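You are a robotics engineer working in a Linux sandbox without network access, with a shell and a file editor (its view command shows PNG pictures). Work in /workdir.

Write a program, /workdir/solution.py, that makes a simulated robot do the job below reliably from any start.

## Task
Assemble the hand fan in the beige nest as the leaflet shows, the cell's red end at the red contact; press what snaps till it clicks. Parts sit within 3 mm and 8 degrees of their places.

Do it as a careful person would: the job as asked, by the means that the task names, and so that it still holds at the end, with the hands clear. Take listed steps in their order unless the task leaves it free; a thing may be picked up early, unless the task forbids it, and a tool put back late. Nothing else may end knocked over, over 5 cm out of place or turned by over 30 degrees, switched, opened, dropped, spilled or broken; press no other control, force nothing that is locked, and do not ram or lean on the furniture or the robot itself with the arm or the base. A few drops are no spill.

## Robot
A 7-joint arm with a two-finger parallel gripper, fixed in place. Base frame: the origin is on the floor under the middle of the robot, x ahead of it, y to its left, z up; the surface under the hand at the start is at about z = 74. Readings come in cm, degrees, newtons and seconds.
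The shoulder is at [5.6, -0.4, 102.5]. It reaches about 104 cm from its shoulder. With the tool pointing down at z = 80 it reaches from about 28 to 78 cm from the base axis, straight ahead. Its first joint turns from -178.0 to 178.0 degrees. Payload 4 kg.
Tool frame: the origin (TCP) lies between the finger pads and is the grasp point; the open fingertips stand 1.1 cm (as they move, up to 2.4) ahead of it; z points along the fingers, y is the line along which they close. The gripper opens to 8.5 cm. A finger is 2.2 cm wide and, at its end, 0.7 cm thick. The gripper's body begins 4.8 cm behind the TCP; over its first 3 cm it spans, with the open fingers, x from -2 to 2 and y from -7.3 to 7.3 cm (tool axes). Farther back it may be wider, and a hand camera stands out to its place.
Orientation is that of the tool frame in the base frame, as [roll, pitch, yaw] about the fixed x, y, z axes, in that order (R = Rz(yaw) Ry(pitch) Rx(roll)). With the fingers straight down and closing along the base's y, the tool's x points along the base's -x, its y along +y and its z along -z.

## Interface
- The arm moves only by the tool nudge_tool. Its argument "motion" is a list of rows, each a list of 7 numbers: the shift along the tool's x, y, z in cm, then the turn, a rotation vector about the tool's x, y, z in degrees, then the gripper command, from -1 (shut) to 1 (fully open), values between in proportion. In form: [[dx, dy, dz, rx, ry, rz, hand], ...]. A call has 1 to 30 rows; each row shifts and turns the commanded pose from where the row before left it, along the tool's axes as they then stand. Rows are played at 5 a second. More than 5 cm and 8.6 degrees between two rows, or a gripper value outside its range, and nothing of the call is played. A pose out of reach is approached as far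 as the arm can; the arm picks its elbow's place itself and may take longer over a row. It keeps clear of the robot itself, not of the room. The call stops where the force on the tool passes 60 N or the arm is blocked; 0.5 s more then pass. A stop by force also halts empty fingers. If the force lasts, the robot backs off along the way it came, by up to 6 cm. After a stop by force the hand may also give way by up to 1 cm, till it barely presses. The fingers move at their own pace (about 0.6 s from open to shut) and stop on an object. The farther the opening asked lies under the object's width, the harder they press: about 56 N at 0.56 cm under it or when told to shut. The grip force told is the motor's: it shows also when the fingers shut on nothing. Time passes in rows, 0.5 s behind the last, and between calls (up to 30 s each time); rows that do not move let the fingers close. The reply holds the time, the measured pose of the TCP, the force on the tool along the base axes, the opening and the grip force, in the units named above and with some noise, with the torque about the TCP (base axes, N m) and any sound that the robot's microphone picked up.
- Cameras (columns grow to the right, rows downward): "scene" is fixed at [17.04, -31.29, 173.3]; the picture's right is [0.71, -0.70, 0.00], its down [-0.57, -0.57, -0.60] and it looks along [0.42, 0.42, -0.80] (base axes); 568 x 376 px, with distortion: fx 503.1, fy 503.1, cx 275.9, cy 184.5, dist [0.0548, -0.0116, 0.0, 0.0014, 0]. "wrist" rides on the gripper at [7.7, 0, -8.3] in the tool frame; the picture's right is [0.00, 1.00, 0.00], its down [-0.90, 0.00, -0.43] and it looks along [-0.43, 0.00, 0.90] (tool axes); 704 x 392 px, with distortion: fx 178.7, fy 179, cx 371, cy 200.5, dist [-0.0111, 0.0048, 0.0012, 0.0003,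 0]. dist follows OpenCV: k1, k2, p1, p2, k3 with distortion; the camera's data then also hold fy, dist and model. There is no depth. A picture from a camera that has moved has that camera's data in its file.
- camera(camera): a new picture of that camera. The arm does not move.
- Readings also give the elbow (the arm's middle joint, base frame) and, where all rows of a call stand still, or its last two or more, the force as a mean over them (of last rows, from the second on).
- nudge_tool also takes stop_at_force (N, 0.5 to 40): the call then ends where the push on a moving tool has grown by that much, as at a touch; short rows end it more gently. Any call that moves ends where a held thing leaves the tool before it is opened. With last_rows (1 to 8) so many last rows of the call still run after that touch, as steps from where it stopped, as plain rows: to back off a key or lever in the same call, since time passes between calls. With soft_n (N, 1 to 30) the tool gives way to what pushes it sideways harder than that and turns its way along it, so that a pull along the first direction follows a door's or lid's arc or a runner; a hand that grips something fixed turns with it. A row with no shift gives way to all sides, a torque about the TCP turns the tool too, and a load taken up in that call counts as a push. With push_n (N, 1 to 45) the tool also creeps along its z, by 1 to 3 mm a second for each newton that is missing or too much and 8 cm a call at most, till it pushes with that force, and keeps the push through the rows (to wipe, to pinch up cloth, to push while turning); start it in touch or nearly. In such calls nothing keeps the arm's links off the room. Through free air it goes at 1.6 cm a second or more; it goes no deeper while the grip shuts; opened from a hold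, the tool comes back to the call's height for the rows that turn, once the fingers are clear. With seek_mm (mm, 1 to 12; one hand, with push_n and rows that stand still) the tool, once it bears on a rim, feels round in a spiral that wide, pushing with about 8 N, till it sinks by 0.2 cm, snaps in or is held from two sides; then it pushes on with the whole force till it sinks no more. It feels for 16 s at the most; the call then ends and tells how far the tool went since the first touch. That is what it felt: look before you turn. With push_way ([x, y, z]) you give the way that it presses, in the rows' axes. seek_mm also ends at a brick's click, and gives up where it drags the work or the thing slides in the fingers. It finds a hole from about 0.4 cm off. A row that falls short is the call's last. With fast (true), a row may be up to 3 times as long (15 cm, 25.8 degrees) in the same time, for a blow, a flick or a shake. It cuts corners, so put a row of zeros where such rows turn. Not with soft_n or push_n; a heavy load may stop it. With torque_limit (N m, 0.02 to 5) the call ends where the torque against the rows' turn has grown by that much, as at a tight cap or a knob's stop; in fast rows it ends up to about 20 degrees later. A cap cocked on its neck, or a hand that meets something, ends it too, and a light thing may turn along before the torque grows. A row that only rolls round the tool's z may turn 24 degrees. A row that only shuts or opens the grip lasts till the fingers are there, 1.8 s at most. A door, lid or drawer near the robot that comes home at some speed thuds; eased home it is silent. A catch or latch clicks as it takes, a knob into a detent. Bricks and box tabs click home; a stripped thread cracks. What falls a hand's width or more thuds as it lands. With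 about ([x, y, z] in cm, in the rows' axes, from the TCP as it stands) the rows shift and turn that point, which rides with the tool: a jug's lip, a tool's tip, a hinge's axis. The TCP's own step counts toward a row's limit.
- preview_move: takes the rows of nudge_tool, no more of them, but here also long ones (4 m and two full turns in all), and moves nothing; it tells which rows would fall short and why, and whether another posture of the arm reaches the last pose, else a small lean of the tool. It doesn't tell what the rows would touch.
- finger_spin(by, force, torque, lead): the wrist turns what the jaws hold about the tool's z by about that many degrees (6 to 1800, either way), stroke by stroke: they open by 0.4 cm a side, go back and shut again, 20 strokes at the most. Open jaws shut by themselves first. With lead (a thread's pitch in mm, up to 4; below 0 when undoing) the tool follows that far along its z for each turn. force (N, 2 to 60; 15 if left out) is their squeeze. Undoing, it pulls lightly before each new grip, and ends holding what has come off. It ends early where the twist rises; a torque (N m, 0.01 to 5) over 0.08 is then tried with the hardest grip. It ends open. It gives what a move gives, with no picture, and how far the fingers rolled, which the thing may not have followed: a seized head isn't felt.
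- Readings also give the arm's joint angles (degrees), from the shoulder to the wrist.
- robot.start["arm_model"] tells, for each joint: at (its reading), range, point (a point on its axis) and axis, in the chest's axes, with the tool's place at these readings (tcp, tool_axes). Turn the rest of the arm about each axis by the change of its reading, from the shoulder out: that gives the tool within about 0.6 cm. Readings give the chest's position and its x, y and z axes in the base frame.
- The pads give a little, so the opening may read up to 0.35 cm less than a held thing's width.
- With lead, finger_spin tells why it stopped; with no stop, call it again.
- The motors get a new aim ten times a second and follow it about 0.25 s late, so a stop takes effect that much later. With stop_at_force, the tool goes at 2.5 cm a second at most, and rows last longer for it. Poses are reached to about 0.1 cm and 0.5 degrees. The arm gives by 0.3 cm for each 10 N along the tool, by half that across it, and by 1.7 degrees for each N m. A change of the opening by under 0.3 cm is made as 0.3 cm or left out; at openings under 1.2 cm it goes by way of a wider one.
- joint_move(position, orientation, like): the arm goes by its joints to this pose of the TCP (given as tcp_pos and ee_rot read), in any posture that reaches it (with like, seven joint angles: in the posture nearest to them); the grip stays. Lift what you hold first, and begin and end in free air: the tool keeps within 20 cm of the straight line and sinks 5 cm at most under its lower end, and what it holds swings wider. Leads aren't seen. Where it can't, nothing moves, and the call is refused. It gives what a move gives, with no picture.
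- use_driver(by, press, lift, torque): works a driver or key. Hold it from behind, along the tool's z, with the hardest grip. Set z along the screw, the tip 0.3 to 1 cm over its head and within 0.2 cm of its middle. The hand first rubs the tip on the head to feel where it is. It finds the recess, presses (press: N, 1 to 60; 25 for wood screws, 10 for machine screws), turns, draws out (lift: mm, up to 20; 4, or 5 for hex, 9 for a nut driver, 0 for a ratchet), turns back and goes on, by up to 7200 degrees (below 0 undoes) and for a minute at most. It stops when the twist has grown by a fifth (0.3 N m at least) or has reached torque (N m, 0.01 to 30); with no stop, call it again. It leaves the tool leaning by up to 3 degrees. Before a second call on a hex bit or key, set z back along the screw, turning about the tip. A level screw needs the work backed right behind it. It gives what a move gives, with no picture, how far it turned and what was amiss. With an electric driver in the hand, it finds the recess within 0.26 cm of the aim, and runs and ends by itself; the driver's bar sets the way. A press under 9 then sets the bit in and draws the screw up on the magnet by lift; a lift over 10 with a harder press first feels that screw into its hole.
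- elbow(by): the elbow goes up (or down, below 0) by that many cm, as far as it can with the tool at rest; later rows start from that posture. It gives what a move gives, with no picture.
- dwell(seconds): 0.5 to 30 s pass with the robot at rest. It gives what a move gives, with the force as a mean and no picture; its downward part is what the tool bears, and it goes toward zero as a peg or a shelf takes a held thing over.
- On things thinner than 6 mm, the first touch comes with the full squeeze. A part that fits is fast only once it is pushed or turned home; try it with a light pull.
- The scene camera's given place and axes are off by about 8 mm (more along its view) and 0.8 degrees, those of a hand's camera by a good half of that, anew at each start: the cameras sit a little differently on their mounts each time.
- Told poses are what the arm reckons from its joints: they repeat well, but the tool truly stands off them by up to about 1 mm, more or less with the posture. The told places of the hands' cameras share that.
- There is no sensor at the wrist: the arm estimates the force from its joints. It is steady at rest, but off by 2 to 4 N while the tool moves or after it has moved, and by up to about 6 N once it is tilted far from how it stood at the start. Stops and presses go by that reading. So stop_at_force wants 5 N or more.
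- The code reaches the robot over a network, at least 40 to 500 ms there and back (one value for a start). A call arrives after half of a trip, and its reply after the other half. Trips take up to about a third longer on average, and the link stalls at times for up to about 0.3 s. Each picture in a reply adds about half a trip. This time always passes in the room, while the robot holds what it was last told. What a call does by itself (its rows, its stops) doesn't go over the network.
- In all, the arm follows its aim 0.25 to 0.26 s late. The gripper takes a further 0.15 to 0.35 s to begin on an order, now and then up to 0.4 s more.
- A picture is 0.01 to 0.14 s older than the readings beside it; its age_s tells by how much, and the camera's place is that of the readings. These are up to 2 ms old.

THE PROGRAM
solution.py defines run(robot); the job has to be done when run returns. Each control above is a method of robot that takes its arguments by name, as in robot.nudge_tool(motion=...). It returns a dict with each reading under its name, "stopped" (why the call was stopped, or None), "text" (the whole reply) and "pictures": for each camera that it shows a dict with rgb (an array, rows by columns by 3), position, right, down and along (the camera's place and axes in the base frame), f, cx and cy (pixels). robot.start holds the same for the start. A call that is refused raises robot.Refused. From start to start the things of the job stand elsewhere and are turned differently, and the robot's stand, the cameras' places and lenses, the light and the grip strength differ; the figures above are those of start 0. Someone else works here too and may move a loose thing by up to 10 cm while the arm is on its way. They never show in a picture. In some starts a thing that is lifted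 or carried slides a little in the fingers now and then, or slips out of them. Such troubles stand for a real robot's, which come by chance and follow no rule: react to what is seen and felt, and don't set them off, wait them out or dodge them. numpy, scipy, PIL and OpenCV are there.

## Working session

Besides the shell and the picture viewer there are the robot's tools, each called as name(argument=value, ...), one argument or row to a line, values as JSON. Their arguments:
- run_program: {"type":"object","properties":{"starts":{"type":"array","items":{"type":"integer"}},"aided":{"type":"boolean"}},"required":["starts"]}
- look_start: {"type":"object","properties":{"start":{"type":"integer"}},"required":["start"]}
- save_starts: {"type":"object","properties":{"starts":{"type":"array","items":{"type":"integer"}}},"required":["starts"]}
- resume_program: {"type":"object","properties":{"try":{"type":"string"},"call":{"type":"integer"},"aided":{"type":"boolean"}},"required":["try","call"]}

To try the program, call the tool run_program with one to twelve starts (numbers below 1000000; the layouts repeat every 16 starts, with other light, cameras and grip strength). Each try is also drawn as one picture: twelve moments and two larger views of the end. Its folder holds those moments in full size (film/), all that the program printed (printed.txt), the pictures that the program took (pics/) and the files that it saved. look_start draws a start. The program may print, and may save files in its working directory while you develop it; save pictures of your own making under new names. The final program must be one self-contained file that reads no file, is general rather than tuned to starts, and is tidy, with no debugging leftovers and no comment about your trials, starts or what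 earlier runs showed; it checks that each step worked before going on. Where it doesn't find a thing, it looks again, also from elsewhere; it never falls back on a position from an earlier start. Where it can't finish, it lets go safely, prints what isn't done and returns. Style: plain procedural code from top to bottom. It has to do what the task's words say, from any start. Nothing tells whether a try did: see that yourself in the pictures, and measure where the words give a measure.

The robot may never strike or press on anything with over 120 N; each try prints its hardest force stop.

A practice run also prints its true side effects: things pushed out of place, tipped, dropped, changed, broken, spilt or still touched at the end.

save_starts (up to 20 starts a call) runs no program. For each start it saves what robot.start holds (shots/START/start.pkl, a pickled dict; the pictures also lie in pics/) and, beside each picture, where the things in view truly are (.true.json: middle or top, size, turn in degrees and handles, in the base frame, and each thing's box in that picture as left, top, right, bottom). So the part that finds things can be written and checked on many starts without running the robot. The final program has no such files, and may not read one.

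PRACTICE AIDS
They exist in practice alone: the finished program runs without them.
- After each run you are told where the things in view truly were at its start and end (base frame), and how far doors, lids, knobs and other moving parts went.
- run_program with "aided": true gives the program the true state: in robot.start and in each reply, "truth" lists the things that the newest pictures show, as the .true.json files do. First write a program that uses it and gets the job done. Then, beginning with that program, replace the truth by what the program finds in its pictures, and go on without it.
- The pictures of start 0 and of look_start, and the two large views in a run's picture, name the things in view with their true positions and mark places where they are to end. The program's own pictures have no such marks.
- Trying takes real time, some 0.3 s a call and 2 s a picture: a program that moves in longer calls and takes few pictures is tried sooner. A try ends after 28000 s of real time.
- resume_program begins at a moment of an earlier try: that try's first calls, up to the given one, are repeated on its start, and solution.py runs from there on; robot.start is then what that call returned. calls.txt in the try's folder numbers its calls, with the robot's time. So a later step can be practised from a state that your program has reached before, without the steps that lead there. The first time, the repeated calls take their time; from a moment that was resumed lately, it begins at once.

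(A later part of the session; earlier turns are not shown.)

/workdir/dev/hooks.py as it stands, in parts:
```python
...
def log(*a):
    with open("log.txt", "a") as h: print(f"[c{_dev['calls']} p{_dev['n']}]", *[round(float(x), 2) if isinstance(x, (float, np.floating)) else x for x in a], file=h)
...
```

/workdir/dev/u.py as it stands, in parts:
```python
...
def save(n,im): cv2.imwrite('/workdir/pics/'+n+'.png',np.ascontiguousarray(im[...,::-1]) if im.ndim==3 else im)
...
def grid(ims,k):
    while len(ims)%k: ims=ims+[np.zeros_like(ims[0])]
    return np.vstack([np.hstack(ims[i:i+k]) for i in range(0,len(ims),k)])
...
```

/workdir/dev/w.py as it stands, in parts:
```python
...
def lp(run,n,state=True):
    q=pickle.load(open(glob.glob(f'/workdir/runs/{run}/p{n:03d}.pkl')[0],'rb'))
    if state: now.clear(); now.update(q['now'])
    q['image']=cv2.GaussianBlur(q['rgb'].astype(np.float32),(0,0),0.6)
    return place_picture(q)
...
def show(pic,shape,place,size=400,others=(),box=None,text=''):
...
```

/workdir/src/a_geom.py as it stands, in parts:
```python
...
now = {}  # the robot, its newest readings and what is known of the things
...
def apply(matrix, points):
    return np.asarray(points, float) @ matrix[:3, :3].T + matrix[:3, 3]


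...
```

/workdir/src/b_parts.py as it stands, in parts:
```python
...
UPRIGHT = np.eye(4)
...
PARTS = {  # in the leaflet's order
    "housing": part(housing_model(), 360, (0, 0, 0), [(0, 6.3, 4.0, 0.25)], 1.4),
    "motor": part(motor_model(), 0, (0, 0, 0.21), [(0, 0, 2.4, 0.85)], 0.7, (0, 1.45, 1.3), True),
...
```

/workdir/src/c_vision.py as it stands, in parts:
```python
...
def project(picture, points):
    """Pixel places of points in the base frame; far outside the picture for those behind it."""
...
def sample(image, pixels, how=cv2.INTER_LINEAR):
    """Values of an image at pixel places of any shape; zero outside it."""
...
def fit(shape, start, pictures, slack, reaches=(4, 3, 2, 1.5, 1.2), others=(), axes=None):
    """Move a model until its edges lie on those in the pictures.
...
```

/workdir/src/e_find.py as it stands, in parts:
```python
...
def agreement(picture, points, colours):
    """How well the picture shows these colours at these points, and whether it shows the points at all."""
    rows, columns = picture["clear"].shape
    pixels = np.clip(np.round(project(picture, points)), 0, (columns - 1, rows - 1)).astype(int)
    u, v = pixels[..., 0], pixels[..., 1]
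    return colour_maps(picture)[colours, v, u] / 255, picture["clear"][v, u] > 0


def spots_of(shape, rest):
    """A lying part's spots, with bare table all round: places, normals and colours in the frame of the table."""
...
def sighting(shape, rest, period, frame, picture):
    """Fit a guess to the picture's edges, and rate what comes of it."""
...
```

run_program(
  starts=[16,17,18,19],
  aided=true,
)

```text
start 16: the program ran to its end; ended at 628 s after 369 calls; force stops 0; side effects: none; picture: runs/016_start16/film.png
truly, at the start (base frame, cm): fan housing middle [54.1, 38.3, 75.5], turned 161.0 degrees; circuit board middle [40.1, -7.4, 74.9], turned 159.0 degrees; red contact middle [78.0, 2.3, 74.9], turned -122.0 degrees; black contact middle [72.0, -5.1, 74.9], turned 113.0 degrees; battery cell middle [67.1, -16.3, 74.9], turned -55.0 degrees; charging port middle [73.1, 15.2, 75.0], turned 93.0 degrees; fan motor middle [69.7, 0.0, 75.2], turned 57.0 degrees; small rotor middle [74.5, 23.4, 74.8], turned -69.0 degrees; front grille middle [76.0, 58.2, 75.0], turned -169.0 degrees; centre cap middle [47.1, 14.0, 74.6], turned 163.0 degrees; long cover middle [78.7, -21.4, 74.8], turned -37.0 degrees; speed knob middle [77.9, 6.6, 74.7], turned 117.0 degrees; power key middle [55.5, 1.0, 74.6], turned -135.0 degrees
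truly, at the end (base frame, cm): fan housing middle [58.8, 15.8, 76.7], turned -90.0 degrees; small rotor middle [58.8, 23.0, 77.8], turned 2.0 degrees; front grille middle [76.0, 58.2, 75.0], turned -169.0 degrees; centre cap middle [47.1, 14.0, 74.6], turned 163.0 degrees; long cover middle [58.8, 10.8, 77.1], turned -90.0 degrees; speed knob middle [58.8, 16.5, 77.9], turned 173.0 degrees; power key middle [58.8, 14.8, 77.7], turned 98.0 degrees
Not fitted: grille, cap

start 17: the program ran to its end; ended at 164 s after 62 calls; force stops 0; side effects: none; picture: runs/016_start17/film.png
truly, at the start (base frame, cm): fan housing middle [39.1, 23.3, 75.5], turned 139.0 degrees; circuit board middle [74.0, -29.1, 74.9], turned 167.0 degrees; red contact middle [72.0, -8.4, 74.9], turned 37.0 degrees; black contact middle [68.5, -22.5, 74.9], turned 112.0 degrees; battery cell middle [69.7, -37.1, 74.9], turned 90.0 degrees; charging port middle [58.6, -40.0, 75.0], turned 50.0 degrees; fan motor middle [69.6, 24.7, 75.2], turned 29.0 degrees; small rotor middle [64.9, 13.2, 74.8], turned 162.0 degrees; front grille middle [81.4, 31.6, 75.0], turned -56.0 degrees; centre cap middle [64.0, -28.8, 74.6], turned -139.0 degrees; long cover middle [43.3, -30.9, 74.8], turned 114.0 degrees; speed knob middle [49.6, -48.4, 74.7], turned 92.0 degrees; power key middle [55.2, -22.6, 74.6], turned -118.0 degrees; leaflet middle [86.5, -2.7, 87.3], turned -90.0 degrees
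truly, at the end (base frame, cm): fan housing middle [39.1, 23.3, 75.5], turned 139.0 degrees; circuit board middle [74.0, -29.1, 74.9], turned 167.0 degrees; red contact middle [72.0, -8.4, 74.9], turned 37.0 degrees; black contact middle [68.5, -22.5, 74.9], turned 112.0 degrees; battery cell middle [69.7, -37.1, 74.9], turned 90.0 degrees; charging port middle [58.6, -40.0, 75.0], turned 50.0 degrees; fan motor middle [69.6, 24.7, 75.2], turned 29.0 degrees; small rotor middle [64.9, 13.2, 74.8], turned 162.0 degrees; front grille middle [81.4, 31.6, 75.0], turned -56.0 degrees; centre cap middle [64.0, -28.8, 74.6], turned -139.0 degrees; long cover middle [43.3, -30.9, 74.8], turned 114.0 degrees; speed knob middle [49.6, -48.4, 74.7], turned 92.0 degrees; power key middle [55.2, -22.6, 74.6], turned -118.0 degrees
Not fitted: housing, motor, rotor, board, port, black contact, red contact, cell, cover, key, knob, grille, cap

start 18: the program ran to its end; ended at 802 s after 422 calls; force stops 0; side effects: none; picture: runs/016_start18/film.png
truly, at the start (base frame, cm): fan housing middle [48.5, 37.8, 75.5], turned -129.0 degrees; circuit board middle [66.4, -41.6, 74.9], turned -132.0 degrees; red contact middle [71.1, 2.4, 74.9], turned -5.0 degrees; black contact middle [56.9, -14.6, 74.9], turned -35.0 degrees; battery cell middle [64.8, -15.2, 74.9], turned 119.0 degrees; charging port middle [62.2, -35.1, 75.0], turned 147.0 degrees; fan motor middle [66.5, 5.8, 75.2], turned -58.0 degrees; small rotor middle [69.4, 21.7, 74.8], turned -102.0 degrees; front grille middle [82.0, 37.2, 75.0], turned -52.0 degrees; centre cap middle [56.5, 21.2, 74.6], turned 45.0 degrees; long cover middle [47.8, -29.2, 74.8], turned -80.0 degrees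; speed knob middle [71.6, -1.8, 74.7], turned -159.0 degrees; power key middle [58.6, -45.7, 74.6], turned -75.0 degrees
truly, at the end (base frame, cm): fan housing middle [53.8, 0.9, 76.7], turned -90.0 degrees; small rotor middle [53.9, 8.0, 77.8], turned -32.0 degrees; front grille middle [53.8, 7.9, 78.9], turned 12.0 degrees; centre cap middle [53.8, 7.9, 79.6], turned 112.0 degrees; long cover middle [53.8, -4.1, 77.1], turned -90.0 degrees; speed knob middle [53.8, 1.7, 77.9], turned 167.0 degrees; power key middle [53.8, 0.0, 77.7], turned 152.0 degrees; leaflet middle [87.1, 0.5, 87.3], turned -90.0 degrees
The fan is assembled.

start 19: the program ran to its end; ended at 134 s after 55 calls; force stops 0; side effects: none; picture: runs/016_start19/film.png
truly, at the start (base frame, cm): fan housing middle [49.4, 53.2, 75.5], turned 63.0 degrees; circuit board middle [69.0, 12.5, 74.9], turned 2.0 degrees; red contact middle [56.0, -5.4, 74.9], turned 7.0 degrees; black contact middle [67.5, 2.3, 74.9], turned 72.0 degrees; battery cell middle [51.5, -18.3, 74.9], turned -139.0 degrees; charging port middle [57.9, -24.9, 75.0], turned 66.0 degrees; fan motor middle [44.1, 20.2, 75.2], turned -38.0 degrees; small rotor middle [62.4, 29.4, 74.8], turned -32.0 degrees; front grille middle [71.1, 55.3, 75.0], turned 48.0 degrees; centre cap middle [65.6, -2.7, 74.6], turned -173.0 degrees; long cover middle [70.2, -20.8, 74.8], turned 102.0 degrees; speed knob middle [63.9, -32.1, 74.7], turned 1.0 degrees; power key middle [45.9, -17.7, 74.6], turned 29.0 degrees
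truly, at the end (base frame, cm): fan housing middle [49.4, 53.2, 75.5], turned 63.0 degrees; circuit board middle [69.0, 12.5, 74.9], turned 2.0 degrees; red contact middle [56.0, -5.4, 74.9], turned 7.0 degrees; black contact middle [67.5, 2.3, 74.9], turned 72.0 degrees; battery cell middle [51.5, -18.3, 74.9], turned -139.0 degrees; charging port middle [57.9, -24.9, 75.0], turned 66.0 degrees; fan motor middle [44.1, 20.2, 75.2], turned -38.0 degrees; small rotor middle [62.4, 29.4, 74.8], turned -32.0 degrees; front grille middle [71.1, 55.3, 75.0], turned 48.0 degrees; centre cap middle [65.6, -2.7, 74.6], turned -173.0 degrees; long cover middle [70.2, -20.8, 74.8], turned 102.0 degrees; speed knob middle [63.9, -32.1, 74.7], turned 1.0 degrees; power key middle [45.9, -17.7, 74.6], turned 29.0 degrees
Not fitted: housing, motor, rotor, board, port, black contact, red contact, cell, cover, key, knob, grille, cap
```

```bash
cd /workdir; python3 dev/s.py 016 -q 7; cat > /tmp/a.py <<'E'
exec(open('/workdir/dev/w.py').read())
ims=[]
for r in ('016_start17','016_start19'):
    p=lp(r,14); old=now['things']['housing']; sh=PARTS['housing']['shape']
    pl,share=fit(sh,old['place'],[p],(.4,.4,0,0,0,10),(3,2,1.5,1.2)); places,normals,colours=spots_of(sh,UPRIGHT)
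    v,seen=agreement(p,apply(pl,places),colours); print(share,sighting(sh,UPRIGHT,360,old['place'],p)['quality'],now['table colour']); print(v.round(2),seen*1,colours)
    px=sample(p['image'],project(p,apply(pl,places))); L=np.log((px+12)/(now['table colour']+12)); print(np.c_[L[:,0]-L[:,1],L[:,2]-L[:,1],L.mean(1)][:21:2].round(2).T)
    ims.append(show(p,sh,pl,450))
save('t',grid(ims,2))
E
python3 /tmp/a.py
```

```text
016_start16 Not fitted: grille, cap | takes {'rotor': 2, 'red contact': 2, 'cover': 2}
  knob: [c322 p78] laid [-0.02 0.03 2.16]
  grille: [c348 p83] seen grille (False, 0.78, ([76.033, 58.085, 75.08 ]), ([0., 0., 0.])) TRUE [76.0, 58.2] foot 74.0 yaw -169.0 tilt 0
  grille: [c350 p84] look for grille 0.67
  grille: [c352 p85] seen grille (False, 0.67, ([76.086, 58.135, 75.08 ]), ([0., 0., 0.])) TRUE [76.0, 58.2] foot 74.0 yaw -169.0 tilt 0
  grille: [c354 p86] look for grille 0.67
  grille: [c356 p87] seen grille (False, 0.67, ([76.065, 58.118, 75.08 ]), ([0., 0., 0.])) TRUE [76.0, 58.2] foot 74.0 yaw -169.0 tilt 0
  grille: [c358 p88] look for grille 0.65
016_start17 ot fitted: housing, motor, rotor, board, port, black contact, red contact, cell, cover, key, knob, grille, cap | takes {}
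  housing: [c31 p14] seen housing (False, 0.73, ([38.999, 23.403, 75.725]), ([0., 0., 0.])) TRUE [39.1, 23.3] foot 74.0 yaw 139.0 tilt 0
  housing: [c34 p15] look for housing 0.71
  housing: [c37 p16] seen housing (False, 0.71, ([39.062, 23.349, 75.725]), ([0., 0., 0.])) TRUE [39.1, 23.3] foot 74.0 yaw 139.0 tilt 0
  housing: [c40 p17] look for housing 0.73
  housing: [c43 p18] seen housing (False, 0.73, ([39.045, 23.35 , 75.725]), ([0., 0., 0.])) TRUE [39.1, 23.3] foot 74.0 yaw 139.0 tilt 0
  housing: [c46 p19] look for housing 0.74
  housing: [c49 p20] seen housing (False, 0.74, ([39.031, 23.36 , 75.725]), ([0., 0., 0.])) TRUE [39.1, 23.3] foot 74.0 yaw 139.0 tilt 0
016_start18 The fan is assembled. | takes {'board': 2, 'port': 2, 'key': 5}
  housing: [c32 p14] seen housing (True, 0.58, ([49.209, 30.576, 75.725]), ([ 0.77, -6.95, 0. ])) TRUE [49.3, 30.6] foot 74.0 yaw -127.0 tilt 0
  port: [c132 p36] held 0.86 [0.184 0.028] 0.07 base 0.7 [-0.006 0.02 ] -0.13 err [-0.17 0.05 1.92] TRUE [-0.16 0.14] foot 1.7 yaw -91.0 tilt 0
  key: [c264 p64] !! stopped in row 20: the held thing left the tool; the commanded pose is now the measured one
  key: [c266 p65] look for key 0.89
  knob: [c321 p79] gripped 1.4 32.8 0.42 [ 0.016 -0.01 ] [-0.894 0.018 1.818] [-0.1 0. 0. ]
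016_start19 ot fitted: housing, motor, rotor, board, port, black contact, red contact, cell, cover, key, knob, grille, cap | takes {}
  housing: [c34 p14] seen housing (False, 0.67, ([49.458, 53.166, 75.725]), ([0., 0., 0.])) TRUE [49.4, 53.2] foot 74.0 yaw 63.0 tilt 0
  housing: [c36 p15] look for housing 0.78
  housing: [c38 p16] seen housing (False, 0.78, ([49.412, 53.262, 75.725]), ([0., 0., 0.])) TRUE [49.4, 53.2] foot 74.0 yaw 63.0 tilt 0
  housing: [c40 p17] look for housing 0.74
  housing: [c42 p18] seen housing (False, 0.74, ([49.403, 53.243, 75.725]), ([0., 0., 0.])) TRUE [49.4, 53.2] foot 74.0 yaw 63.0 tilt 0
  housing: [c44 p19] look for housing 0.73
  housing: [c46 p20] seen housing (False, 0.73, ([49.431, 53.257, 75.725]), ([0., 0., 0.])) TRUE [49.4, 53.2] foot 74.0 yaw 63.0 tilt 0
0.7676767676767676 0.48065685892763377 [ 83.075 107.958 132.849]
[0.27 0.93 0.9  0.9  0.96 0.92 0.91 0.32 0.15 0.36 0.38 0.99 1.   0.86 0.97 0.99 0.38 0.99 0.99 1.   1.   0.99 0.96 1.   1.   1.   0.99 0.98 0.01 1.   1.   1.   0.95
 0.98 1.  ] [1 1 1 1 1 1 1 1 1 1 1 1 1 1 1 1 0 1 1 1 1 1 0 0 1 1 1 0 0 1 1 1 1 0 1] [2 2 2 2 2 2 2 2 2 2 2 2 2 2 2 2 2 2 2 2 2 0 0 0 0 0 0 0 0 0 0 0 0 0 0]
[[ 0.24  0.34  0.34  0.34  0.41  0.36  0.33  0.31  0.23  0.34  0.33]
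 [-0.17  0.04  0.02  0.05  0.16  0.07  0.03 -0.02 -0.19  0.04  0.03]
 [ 0.81 -0.17 -0.07 -0.16 -0.76 -0.65  0.34  0.62 -2.29  0.51  0.27]]
0.7185792349726776 0.48907983278314376 [ 71.549  95.668 118.008]
[1.   0.76 0.96 0.87 0.46 0.96 0.86 0.79 0.69 0.75 0.77 0.98 0.99 0.2  0.26 0.99 1.   1.   0.23 0.17 0.99 0.   0.99 0.99 1.   1.   0.17 0.   0.   0.04 0.99 1.   1.
 1.   1.  ] [1 1 1 1 1 1 1 1 1 1 1 1 1 0 0 1 1 1 0 0 1 0 1 1 1 1 0 1 1 0 1 1 1 1 1] [2 2 2 2 2 2 2 2 2 2 2 2 2 2 2 2 2 2 2 2 2 0 0 0 0 0 0 0 0 0 0 0 0 0 0]
[[ 0.35  0.31  0.37  0.36  0.35  0.33  0.35  0.23  0.29  0.23  0.3 ]
 [ 0.03 -0.03  0.08  0.04  0.05  0.02  0.04 -0.06  0.03 -0.06 -0.03]
 [ 0.26 -0.04 -0.47 -0.23 -0.44 -0.35  0.08 -0.74  0.16 -0.8   0.33]]
```

View /workdir/pics/t.png

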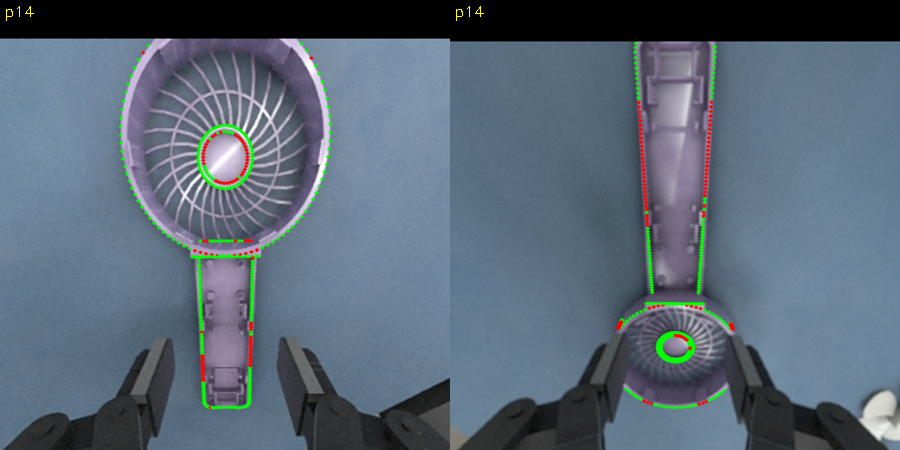

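```bash
cd /workdir && wc -l src/*.py && cat mk.sh && ls
```

```text
  189 src/a_geom.py
  166 src/b_parts.py
  125 src/c_vision.py
  126 src/d_arm.py
  190 src/e_find.py
  130 src/f_plan.py
   59 src/g_work.py
  217 src/h_handle.py
  137 src/i_fit.py
 1339 total
#!/bin/bash
# mk.sh [dev files...]: build solution.py
cd /workdir; cat src/*.py "$@" > solution.py; python3 -m py_compile solution.py
__pycache__
dev
mk.sh
pics
runs
shots
solution.py
src
start0
tab.py
```

```bash
cd /workdir && cat src/a_geom.py src/b_parts.py
```

```text
"""Assemble the hand fan in its nest, step by step as the leaflet shows.

Every part is found with the hand camera: colour gives the rough place, an edge
model of the part gives the exact pose. Lengths are in cm, angles in degrees.
"""
import cv2
import numpy as np
from scipy.optimize import least_squares
from scipy.spatial.transform import Rotation

TABLE = 74.0
SHOULDER = np.array([5.6, 0.0, 102.5])
UP = np.array([0.0, 0.0, 1.0])

PLATE = 1.17
SCREWS = np.array([(x, y, 1.3) for x in (-12.68, 12.68) for y in (-5.59, 5.59)])
NEST_BLOCKS = [(-12.6, 0, 1.0, 1.8), (12.6, 0, 1.0, 1.8), (-6.95, -5.58, 1.8, 1.0), (-6.95, 5.58, 1.8, 1.0),
               (10.4, -2.58, 1.8, 1.0), (10.4, 2.58, 1.8, 1.0)]

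# Colours against the table's: red over green, blue over green and brightness (logarithms), then their spreads.
COLOURS = {"table": (0.02, -0.01, -0.1, 0.04, 0.04, 0.25), "beige": (0.28, -0.38, 0.45, 0.04, 0.06, 0.2),
           "lilac": (0.31, 0.02, 0.3, 0.06, 0.07, 0.35), "steel": (0.24, -0.22, 0.4, 0.05, 0.05, 0.25),
           "brass": (0.35, -0.55, 0.2, 0.06, 0.15, 0.35), "white": (0.23, -0.21, 0.5, 0.04, 0.04, 0.18),
           "black": (0.18, -0.19, -0.6, 0.06, 0.07, 0.22), "board": (-0.15, -0.39, -0.35, 0.15, 0.09, 0.25),
           "slot": (0.2, -0.18, -0.3, 0.05, 0.06, 0.22), "red": (1.07, -0.25, -0.15, 0.18, 0.1, 0.3),
           "hole": (0.15, 0.03, -0.9, 0.12, 0.12, 0.3), "green": (-0.28, -0.88, 0, 0.1, 0.12, 0.3),
           "orange": (0.69, -0.7, 0, 0.08, 0.13, 0.3), "paper": (0.23, -0.25, 0.3, 0.05, 0.06, 0.25)}

now = {}  # the robot, its newest readings and what is known of the things


# ---------------------------------------------------------------- poses

def pose(shift=(0, 0, 0), turn=(0, 0, 0)):
    """A 4 x 4 pose from a shift and a rotation vector."""
    matrix = np.eye(4)
    matrix[:3, :3] = Rotation.from_rotvec(np.array(turn, float), degrees=True).as_matrix()
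    matrix[:3, 3] = shift
    return matrix


def flat(x, y, z, yaw=0.0):
    return pose((x, y, z), (0, 0, yaw))


def inverse(matrix):
    return np.linalg.inv(matrix)


def apply(matrix, points):
    return np.asarray(points, float) @ matrix[:3, :3].T + matrix[:3, 3]


def standing(place):
    return place[2, 2] > 0.7


def turn_of(matrix):
    return Rotation.from_matrix(matrix[:3, :3]).as_rotvec(degrees=True)


def heading(vector):
    return np.degrees(np.arctan2(vector[1], vector[0]))


def direction(angle):
    return np.array([np.cos(np.radians(angle)), np.sin(np.radians(angle)), 0.0])


def wrap(angle, period=360):
    return (angle + period / 2) % period - period / 2


def norm(vector):
    return np.linalg.norm(vector, axis=-1)


def unit(vector):
    return vector / np.maximum(norm(vector), 1e-9)[..., None]


# ---------------------------------------------------------------- edge models

def circle(radius, x=0.0, y=0.0):
    angles = np.linspace(0, 2 * np.pi, 48 if radius > 3 else 24, endpoint=False)
    return np.c_[x + radius * np.cos(angles), y + radius * np.sin(angles)]


def rectangle(length, width, x=0.0, y=0.0, corner=0.0):
    points = []
    for quarter, (i, j) in enumerate(((1, 1), (-1, 1), (-1, -1), (1, -1))):
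        middle = np.array([x + i * (length / 2 - corner), y + j * (width / 2 - corner)])
        for angle in ((0, 30, 60, 90) if corner else (0,)):
            points.append(middle + corner * direction(90 * quarter + angle)[:2])
    return np.array(points)


def line(start, end, spacing=0.15):
    start, end = np.array(start, float), np.array(end, float)
    count = max(1, int(round(norm(end - start) / spacing + 0.013)))
    points = start + np.outer((np.arange(count) + 0.5) / count, end - start)
    return [("edge", np.c_[points, np.tile(unit(end - start), (count, 1))])]


def loop(outline, z, spacing=0.15):
    items = []
    for start, end in zip(outline, np.roll(outline, -1, axis=0)):
        items += line((*start, z), (*end, z), spacing)
    return items


def solid(outline, bottom, top):
    """A convex upright body that hides what lies behind it, as rows of planes."""
    along = unit(np.roll(outline, -1, axis=0) - outline)
    normals = np.c_[along[:, 1], -along[:, 0], np.zeros(len(outline))]
    sides = np.c_[normals, np.sum(normals[:, :2] * outline, axis=1)]
    return [("solid", np.vstack([sides, [0, 0, 1, top], [0, 0, -1, -bottom]]))]


def block(outline, bottom, top, foot=True):
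    items = solid(outline, bottom, top) + loop(outline, top)
    for corner in outline:
        items += line((*corner, bottom), (*corner, top))
    return items + (loop(outline, bottom) if foot else [])


def cylinder(radius, bottom, top, x=0.0, y=0.0, foot=True):
    outline = circle(radius, x, y)
    items = solid(outline, bottom, top) + loop(outline, top) + [("flank", (x, y, radius, bottom, top))]
    return items + (loop(outline, bottom) if foot else [])


def wall(outline, thickness, bottom, top):
    """A thin upright wall just inside an outline."""
    items = []
    for start, end in zip(outline, np.roll(outline, -1, axis=0)):
        inward = thickness * np.array([start[1] - end[1], end[0] - start[0]]) / norm(end - start)
        items += solid(np.array([start, end, end + inward, start + inward]), bottom, top)
    return items


def model(items):
    return {"edges": np.vstack([data for kind, data in items if kind == "edge"]),
            "flanks": [(np.eye(4), *data) for kind, data in items if kind == "flank"],
            "solids": [data for kind, data in items if kind == "solid"],
            "spots": np.array([data for kind, data in items if kind == "spot"]).reshape(-1, 7)}


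def joined(pieces):
    """One model from several, each at its place."""
    whole = {"edges": np.zeros((0, 6)), "flanks": [], "solids": [], "spots": np.zeros((0, 7))}
    for shape, place in pieces:
        for kind in ("edges", "spots"):
            rows = shape[kind]
            whole[kind] = np.vstack([whole[kind], np.c_[apply(place, rows[:, :3]), rows[:, 3:6] @ place[:3, :3].T, rows[:, 6:]]])
        whole["flanks"] += [(place @ flank[0], *flank[1:]) for flank in shape["flanks"]]
        for planes in shape["solids"]:
            normals = planes[:, :3] @ place[:3, :3].T
            whole["solids"].append(np.c_[normals, planes[:, 3] + normals @ place[:3, 3]])
    return whole


def hidden(solids, eye, points):
    """Which points one of the solids hides from the eye."""
    covered = np.zeros(len(points), bool)
    for planes in solids:
        room = planes[:, 3] - 0.012 - planes[:, :3] @ eye
        pace = (points - eye) @ planes[:, :3].T
        with np.errstate(divide="ignore", invalid="ignore"):
            reach = room / pace
        enter = np.where(pace < 0, reach, 0).max(axis=1)
        leave = np.where(pace >= 0, reach, 1).min(axis=1)
        covered |= enter < np.minimum(leave, 1)
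    return covered


def outline_of(shape, eye):
    """All edge samples of a model, with the flanks of its cylinders as the eye sees them."""
    edges = [shape["edges"]]
    for place, x, y, radius, bottom, top in shape["flanks"]:
        towards = apply(inverse(place), eye)[:2] - (x, y)
        if norm(towards) > 1.5 * radius:
            spread = np.degrees(np.arccos(radius / norm(towards)))
            for side in (-1, 1):
                foot = (x, y, 0) + radius * direction(heading(towards) + side * spread)
                edges.append(line(apply(place, foot + bottom * UP), apply(place, foot + top * UP), 0.1)[0][1])
    return np.vstack(edges)


# ---------------------------------------------------------------- the parts
# A part's origin is the middle of its foot. The housing's lies under the middle of its ring,
# with x towards the tail.

def paint(colour, z, *points, turn=(0, 0, 0)):
    """Places on a face where a colour is to be seen; the face looks up unless it is turned."""
    face = pose(turn=turn)
    return [("spot", (*apply(face, (x, y, z)), *face[:3, 2], list(COLOURS).index(colour))) for x, y in points]


def paint_round(colour, radius, *heights):
    return [("spot", (*(radius * direction(angle) + z * UP), *direction(angle), list(COLOURS).index(colour)))
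            for z in heights for angle in range(0, 360, 30)]


def ring(radius, count, x=0.0):
    return [(x, 0) + radius * direction(angle)[:2] for angle in np.arange(count) * 360 / count]


def mesh(xs, ys):
    return [(x, y) for x in xs for y in ys]


def leaflet_model():
    """The leaning card on its stand; the origin is the middle of its lower edge, x points away from the reader."""
    slope = np.array([0.5, 0, 0.866])
    planes = np.array([(-0.866, 0, 0.5, 0), (1, 0, 0, 23), (0, 1, 0, 21), (0, -1, 0, 21), (0, 0, 1, 27), (0, 0, -1, 0)])
    items = [("solid", planes)] + line((0, -21, 0.2), (0, 21, 0.2), 1)
    for y in (-21, 21):
        items += line((0, y, 0.2), (0, y, 0.2) + 15 * slope, 1)
    items += paint("paper", 0, *mesh((0.7,), (0, -20, -15, -10, -5, 5, 10, 15, 20)), *mesh((3, 6), (-20.5, 20.5)), turn=(0, -60, 0))
    return model(items + paint("table", 0, *mesh((-0.8,), range(-20, 21, 8))) + paint("table", 0, *mesh((0.3,), (-22, 22))) * 3)


def nest_model():
    items = solid(rectangle(27.7, 13.5), 0, PLATE) + loop(rectangle(27.7, 13.5), PLATE, 0.5)
    for x, y, length, width in NEST_BLOCKS:
        items += block(rectangle(length, width, x, y), PLATE, PLATE + 0.8)
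    return model(items + paint("beige", PLATE, (0, 0), *mesh((-13, -7, 7, 13), (-4, 4)), *mesh((-11, -3, 3, 11), (-6, 6))))


def housing_model():
    handle = rectangle(14.6, 3.99, 11.67, corner=0.6)
    items = wall(circle(5)[::2], 0.2, 0, 2.6) + loop(circle(5), 2.63, 0.3) + [("flank", (0, 0, 5, 0, 2.6))]
    items += loop(circle(1.51), 0.82) + loop(circle(1.23), 0.82)
    items += solid(rectangle(0.44, 4, 4.82), 0, 2.6) + line((5.04, -2, 2.63), (5.04, 2, 2.63))
    items += wall(rectangle(14.6, 3.99, 11.67), 0.2, 0, 0.95) + loop(handle[np.r_[0:4, 6, 9, 12:16]], 1.02, 0.2)
    items += paint("lilac", 0.8, (0, 0), *mesh((7, 10, 13, 16, 18.4), (-1.4, 1.4))) + paint("lilac", 2.63, *ring(4.8, 10))
    return model(items)


def motor_model():
    items = solid(circle(1.15), 0, 1.4) + loop(circle(1.16), 1.45) + loop(circle(0.4), 1.57)
    items += solid(circle(0.14), 1.4, 2.3) + loop(circle(0.14)[::6], 2.3)
    return model(items + paint("steel", 1.45, *ring(0.95, 10)) + paint("brass", 1.58, *ring(0.28, 4)))


def rotor_model():
    blade = np.array([(0.26, 1.26, 0.98), (0.26, 2.05, 0.97), (0.14, 2.55, 0.97), (-0.1, 3.06, 0.97),
                      (-0.6, 3.61, 0.99), (0.03, 3.99, 0.88), (0.84, 4.05, 0.74), (1.86, 3.69, 0.58),
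                      (2.55, 3.1, 0.43), (2.79, 2.27, 0.31), (1.8, 1.07, 0.33)])
    items = solid(circle(1.19), 0, 1.7) + loop(circle(1.19), 1.72) + [("flank", (0, 0, 1.19, 1.1, 1.7))]
    items += paint("white", 1.72, (0, 0))
    for angle in range(0, 360, 72):
        turned = flat(0, 0, 0, angle)
        for start, end in zip(apply(turned, blade), apply(turned, blade[1:])):
            items += line(start, end, 0.25)
        items += paint("white", 0.7, (1.1, 2), (0.2, 3.5), (2.2, 2.5), turn=(0, 0, angle))
    return model(items)


def board_model():
    items = block(rectangle(3.24, 2.9), 0, 0.15, foot=False)
    items += paint("board", 0.16, *mesh((-0.3, -1.3, 0.8, 1.35), (-1.2,)), *mesh((-0.6, 0.6), (1.2,)), (0, -0.7))
    for x, colour in ((-0.853, "steel"), (0.853, "black")):
        items += block(rectangle(1.1, 1.1, x), 0.15, 0.93) + cylinder(0.165, 0.93, 1.78, x, foot=False)
        items += loop(circle(0.22, np.sign(x) * 1.16, 1.058)[::2], 0.15)
        items += paint(colour, 0.94, *mesh((x - 0.33, x + 0.33), (-0.33, 0.33)))
    return model(items)


def port_model():
    items = block(rectangle(1.02, 1.62), 0, 1.41) + block(rectangle(0.26, 0.8), 1.41, 2.02, foot=False)
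    return model(items + paint("steel", 1.42, *mesh((-0.27, 0.27), (-0.56, 0.56))) + paint("slot", 2.03, (0, -0.15), (0, 0.15)))


def contact_model(colour):
    items = block(rectangle(0.71, 2.4), 0, 1.91)
    for y in (-0.395, 0.395):
        items += line((-0.355, y, 1.91), (0.355, y, 1.91))
        items += line((-0.355, y, 0.4), (-0.355, y, 1.91)) + line((0.355, y, 0.4), (0.355, y, 1.91))
    items += paint("steel", 1.92, *ring(0.1, 2)) + paint(colour, 1.92, *mesh((-0.08, 0.08), (-0.92, -0.7, 0.7, 0.92)))
    return model(items)


def cover_model():
    outline = rectangle(13.9, 4, corner=0.6)
    items = solid(outline, 0, 1.6) + loop(rectangle(13.78, 3.93, corner=0.6), 1.64, 0.2) + loop(outline, 0.02, 0.3)
    items += loop(circle(0.8, -5.73), 1.73) + loop(circle(0.7, -4.03), 1.73) + loop(rectangle(0.37, 0.91, 5.957), 1.73)
    items += paint("lilac", 1.73, *mesh((0, -6.2, -3, 3, 6.2), (-1.4, 1.4)), (4, 0), (5, 0))
    return model(items + paint("hole", 1.73, *ring(0.3, 2, -5.73), *ring(0.3, 2, -4.03)))


def grille_model():
    items = solid(circle(5)[::2], 0, 1.15) + loop(circle(5), 1.22, 0.3) + loop(circle(5), 0.02, 0.4)
    items += [("flank", (0, 0, 5, 0, 1.2))] + cylinder(1.2, 1.35, 2.14, foot=False)
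    return model(items + paint("lilac", 2.15, (0, 0), *ring(0.8, 4)) + paint("lilac", 1.22, *ring(4.8, 16)))


def cap_model():
    items = solid(circle(1.65), 0, 1.08) + loop(circle(1.58), 1.13) + loop(circle(1.65), 0.02)
    return model(items + [("flank", (0, 0, 1.65, 0, 1.05))] + paint("brass", 1.14, (0, 0), *ring(1.25, 10)))


def cell_model():
    """The origin is the middle of its underside; the red end points along -x."""
    items = cylinder(0.9, -3.15, 3.15) + loop(circle(0.9), -1.92)
    items += paint_round("green", 0.9, 0, -1.4, 1.4, 2.7) + paint_round("red", 0.9, -2.3, -2.8)
    return joined([(model(items), lying(0.9, 0))])


def knob_model(colour, radius, length):
    items = solid(circle(radius - 0.07), 0, length) + loop(circle(radius - 0.01), 0) + loop(circle(radius - 0.07), length)
    items += [("flank", (0, 0, radius, 0, length - 0.1))] + paint_round(colour, radius, length / 2, 0.3, length - 0.3)
    return model(items + paint(colour, length, (0, 0), *ring(radius - 0.3, 6)))


def lying(radius, middle):
    return pose((0, 0, radius), (0, 90, 0)) @ pose((0, 0, -middle))


UPRIGHT = np.eye(4)
HOUSING_IN_NEST = pose((-6.95, 0, PLATE))
HOUSING_BODIES = [model(loop(circle(5.05), 3.0)), model(loop(rectangle(14.6, 4, 11.7), 1.4))]
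LEAFLET = {"shape": leaflet_model(), "rests": [(UPRIGHT, 360)]}
NEST = {"shape": nest_model(), "rests": [(UPRIGHT, 360)]}


def part(shape, period, seat, grips, drop, press=None, snaps=False, rests=(), hold_off=0.0):
    """period: the turn after which it looks the same, 0 if it is round. seat: its place in the housing.
    grips: (turn of the hand, x of the grip, width, height of the fingertips); the first is the one to fit it with.
    drop: how far above its seat it is clear of everything. press: (x, height, opening) for the fingertips to
    press it home. rests: other ways that it can lie. hold_off: how far above its seat the fingers must let it go."""
    return {"shape": shape, "period": period, "seat": pose(seat), "grips": grips, "drop": drop, "press": press,
            "snaps": snaps, "rests": [(UPRIGHT, period), *rests], "hold off": hold_off}


CONTACT_GRIPS = [(0, 0, 2.4, 1.25), (90, 0, 0.71, 0.7)]

PARTS = {  # in the leaflet's order
    "housing": part(housing_model(), 360, (0, 0, 0), [(0, 6.3, 4.0, 0.25)], 1.4),
    "motor": part(motor_model(), 0, (0, 0, 0.21), [(0, 0, 2.4, 0.85)], 0.7, (0, 1.45, 1.3), True),
    "rotor": part(rotor_model(), 72, (0, 0, 1.71), [(0, 0, 2.4, 1.18)], 1.0, (0, 1.72, 0), True),
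    "board": part(board_model(), 360, (7.14, 0, 0.72), [(0, 0, 1.2, 0.55), (90, 0, 2.8, 0.35)], 0.8, (0, 0.98, 0.85), hold_off=0.3),
    "port": part(port_model(), 180, (17.95, 0, 0.32), [(0, 0, 1.62, 0.9), (90, 0, 1.02, 0.5)], 1.3, (0, 2.08, 0), hold_off=0.45),
    "black contact": part(contact_model("black"), 180, (16.78, 0, 0.31), CONTACT_GRIPS, 1.0, (-0.6, 1.9, 0), hold_off=0.25),
    "red contact": part(contact_model("red"), 180, (9.4, 0, 0.31), CONTACT_GRIPS, 1.0, (0.6, 1.9, 0), hold_off=0.25),
    "cell": part(cell_model(), 360, (13.09, 0, 0.41), [(0, 0, 1.8, 0.7)], 1.9, (0, 1.78, 0), hold_off=0.3),
    "cover": part(cover_model(), 360, (12.02, 0, 1.0), [(0, 0.6, 4.0, 0.6)], 1.6, (0.6, 1.7, 0), True),
    "key": part(knob_model("orange", 0.59, 1.55), 0, (7.99, 0, 1.7), [(0, 0, 1.2, 1.1)], 1.1, (0, 1.58, 0), True, [(lying(0.59, 0.78), 180)]),
    "knob": part(knob_model("white", 0.7, 1.92), 0, (6.29, 0, 1.7), [(0, 0, 1.4, 1.25)], 1.6, (0, 1.97, 0), True, [(lying(0.7, 0.96), 180)]),
    "grille": part(grille_model(), 0, (0, 0, 2.6), [(0, 0, 2.6, 1.52)], 0.5, (0, 2.14, 0), True),
    "cap": part(cap_model(), 0, (0, 0, 3.81), [(0, 0, 3.3, 0.4)], 1.0, (0, 1.13, 0), True),
}
```

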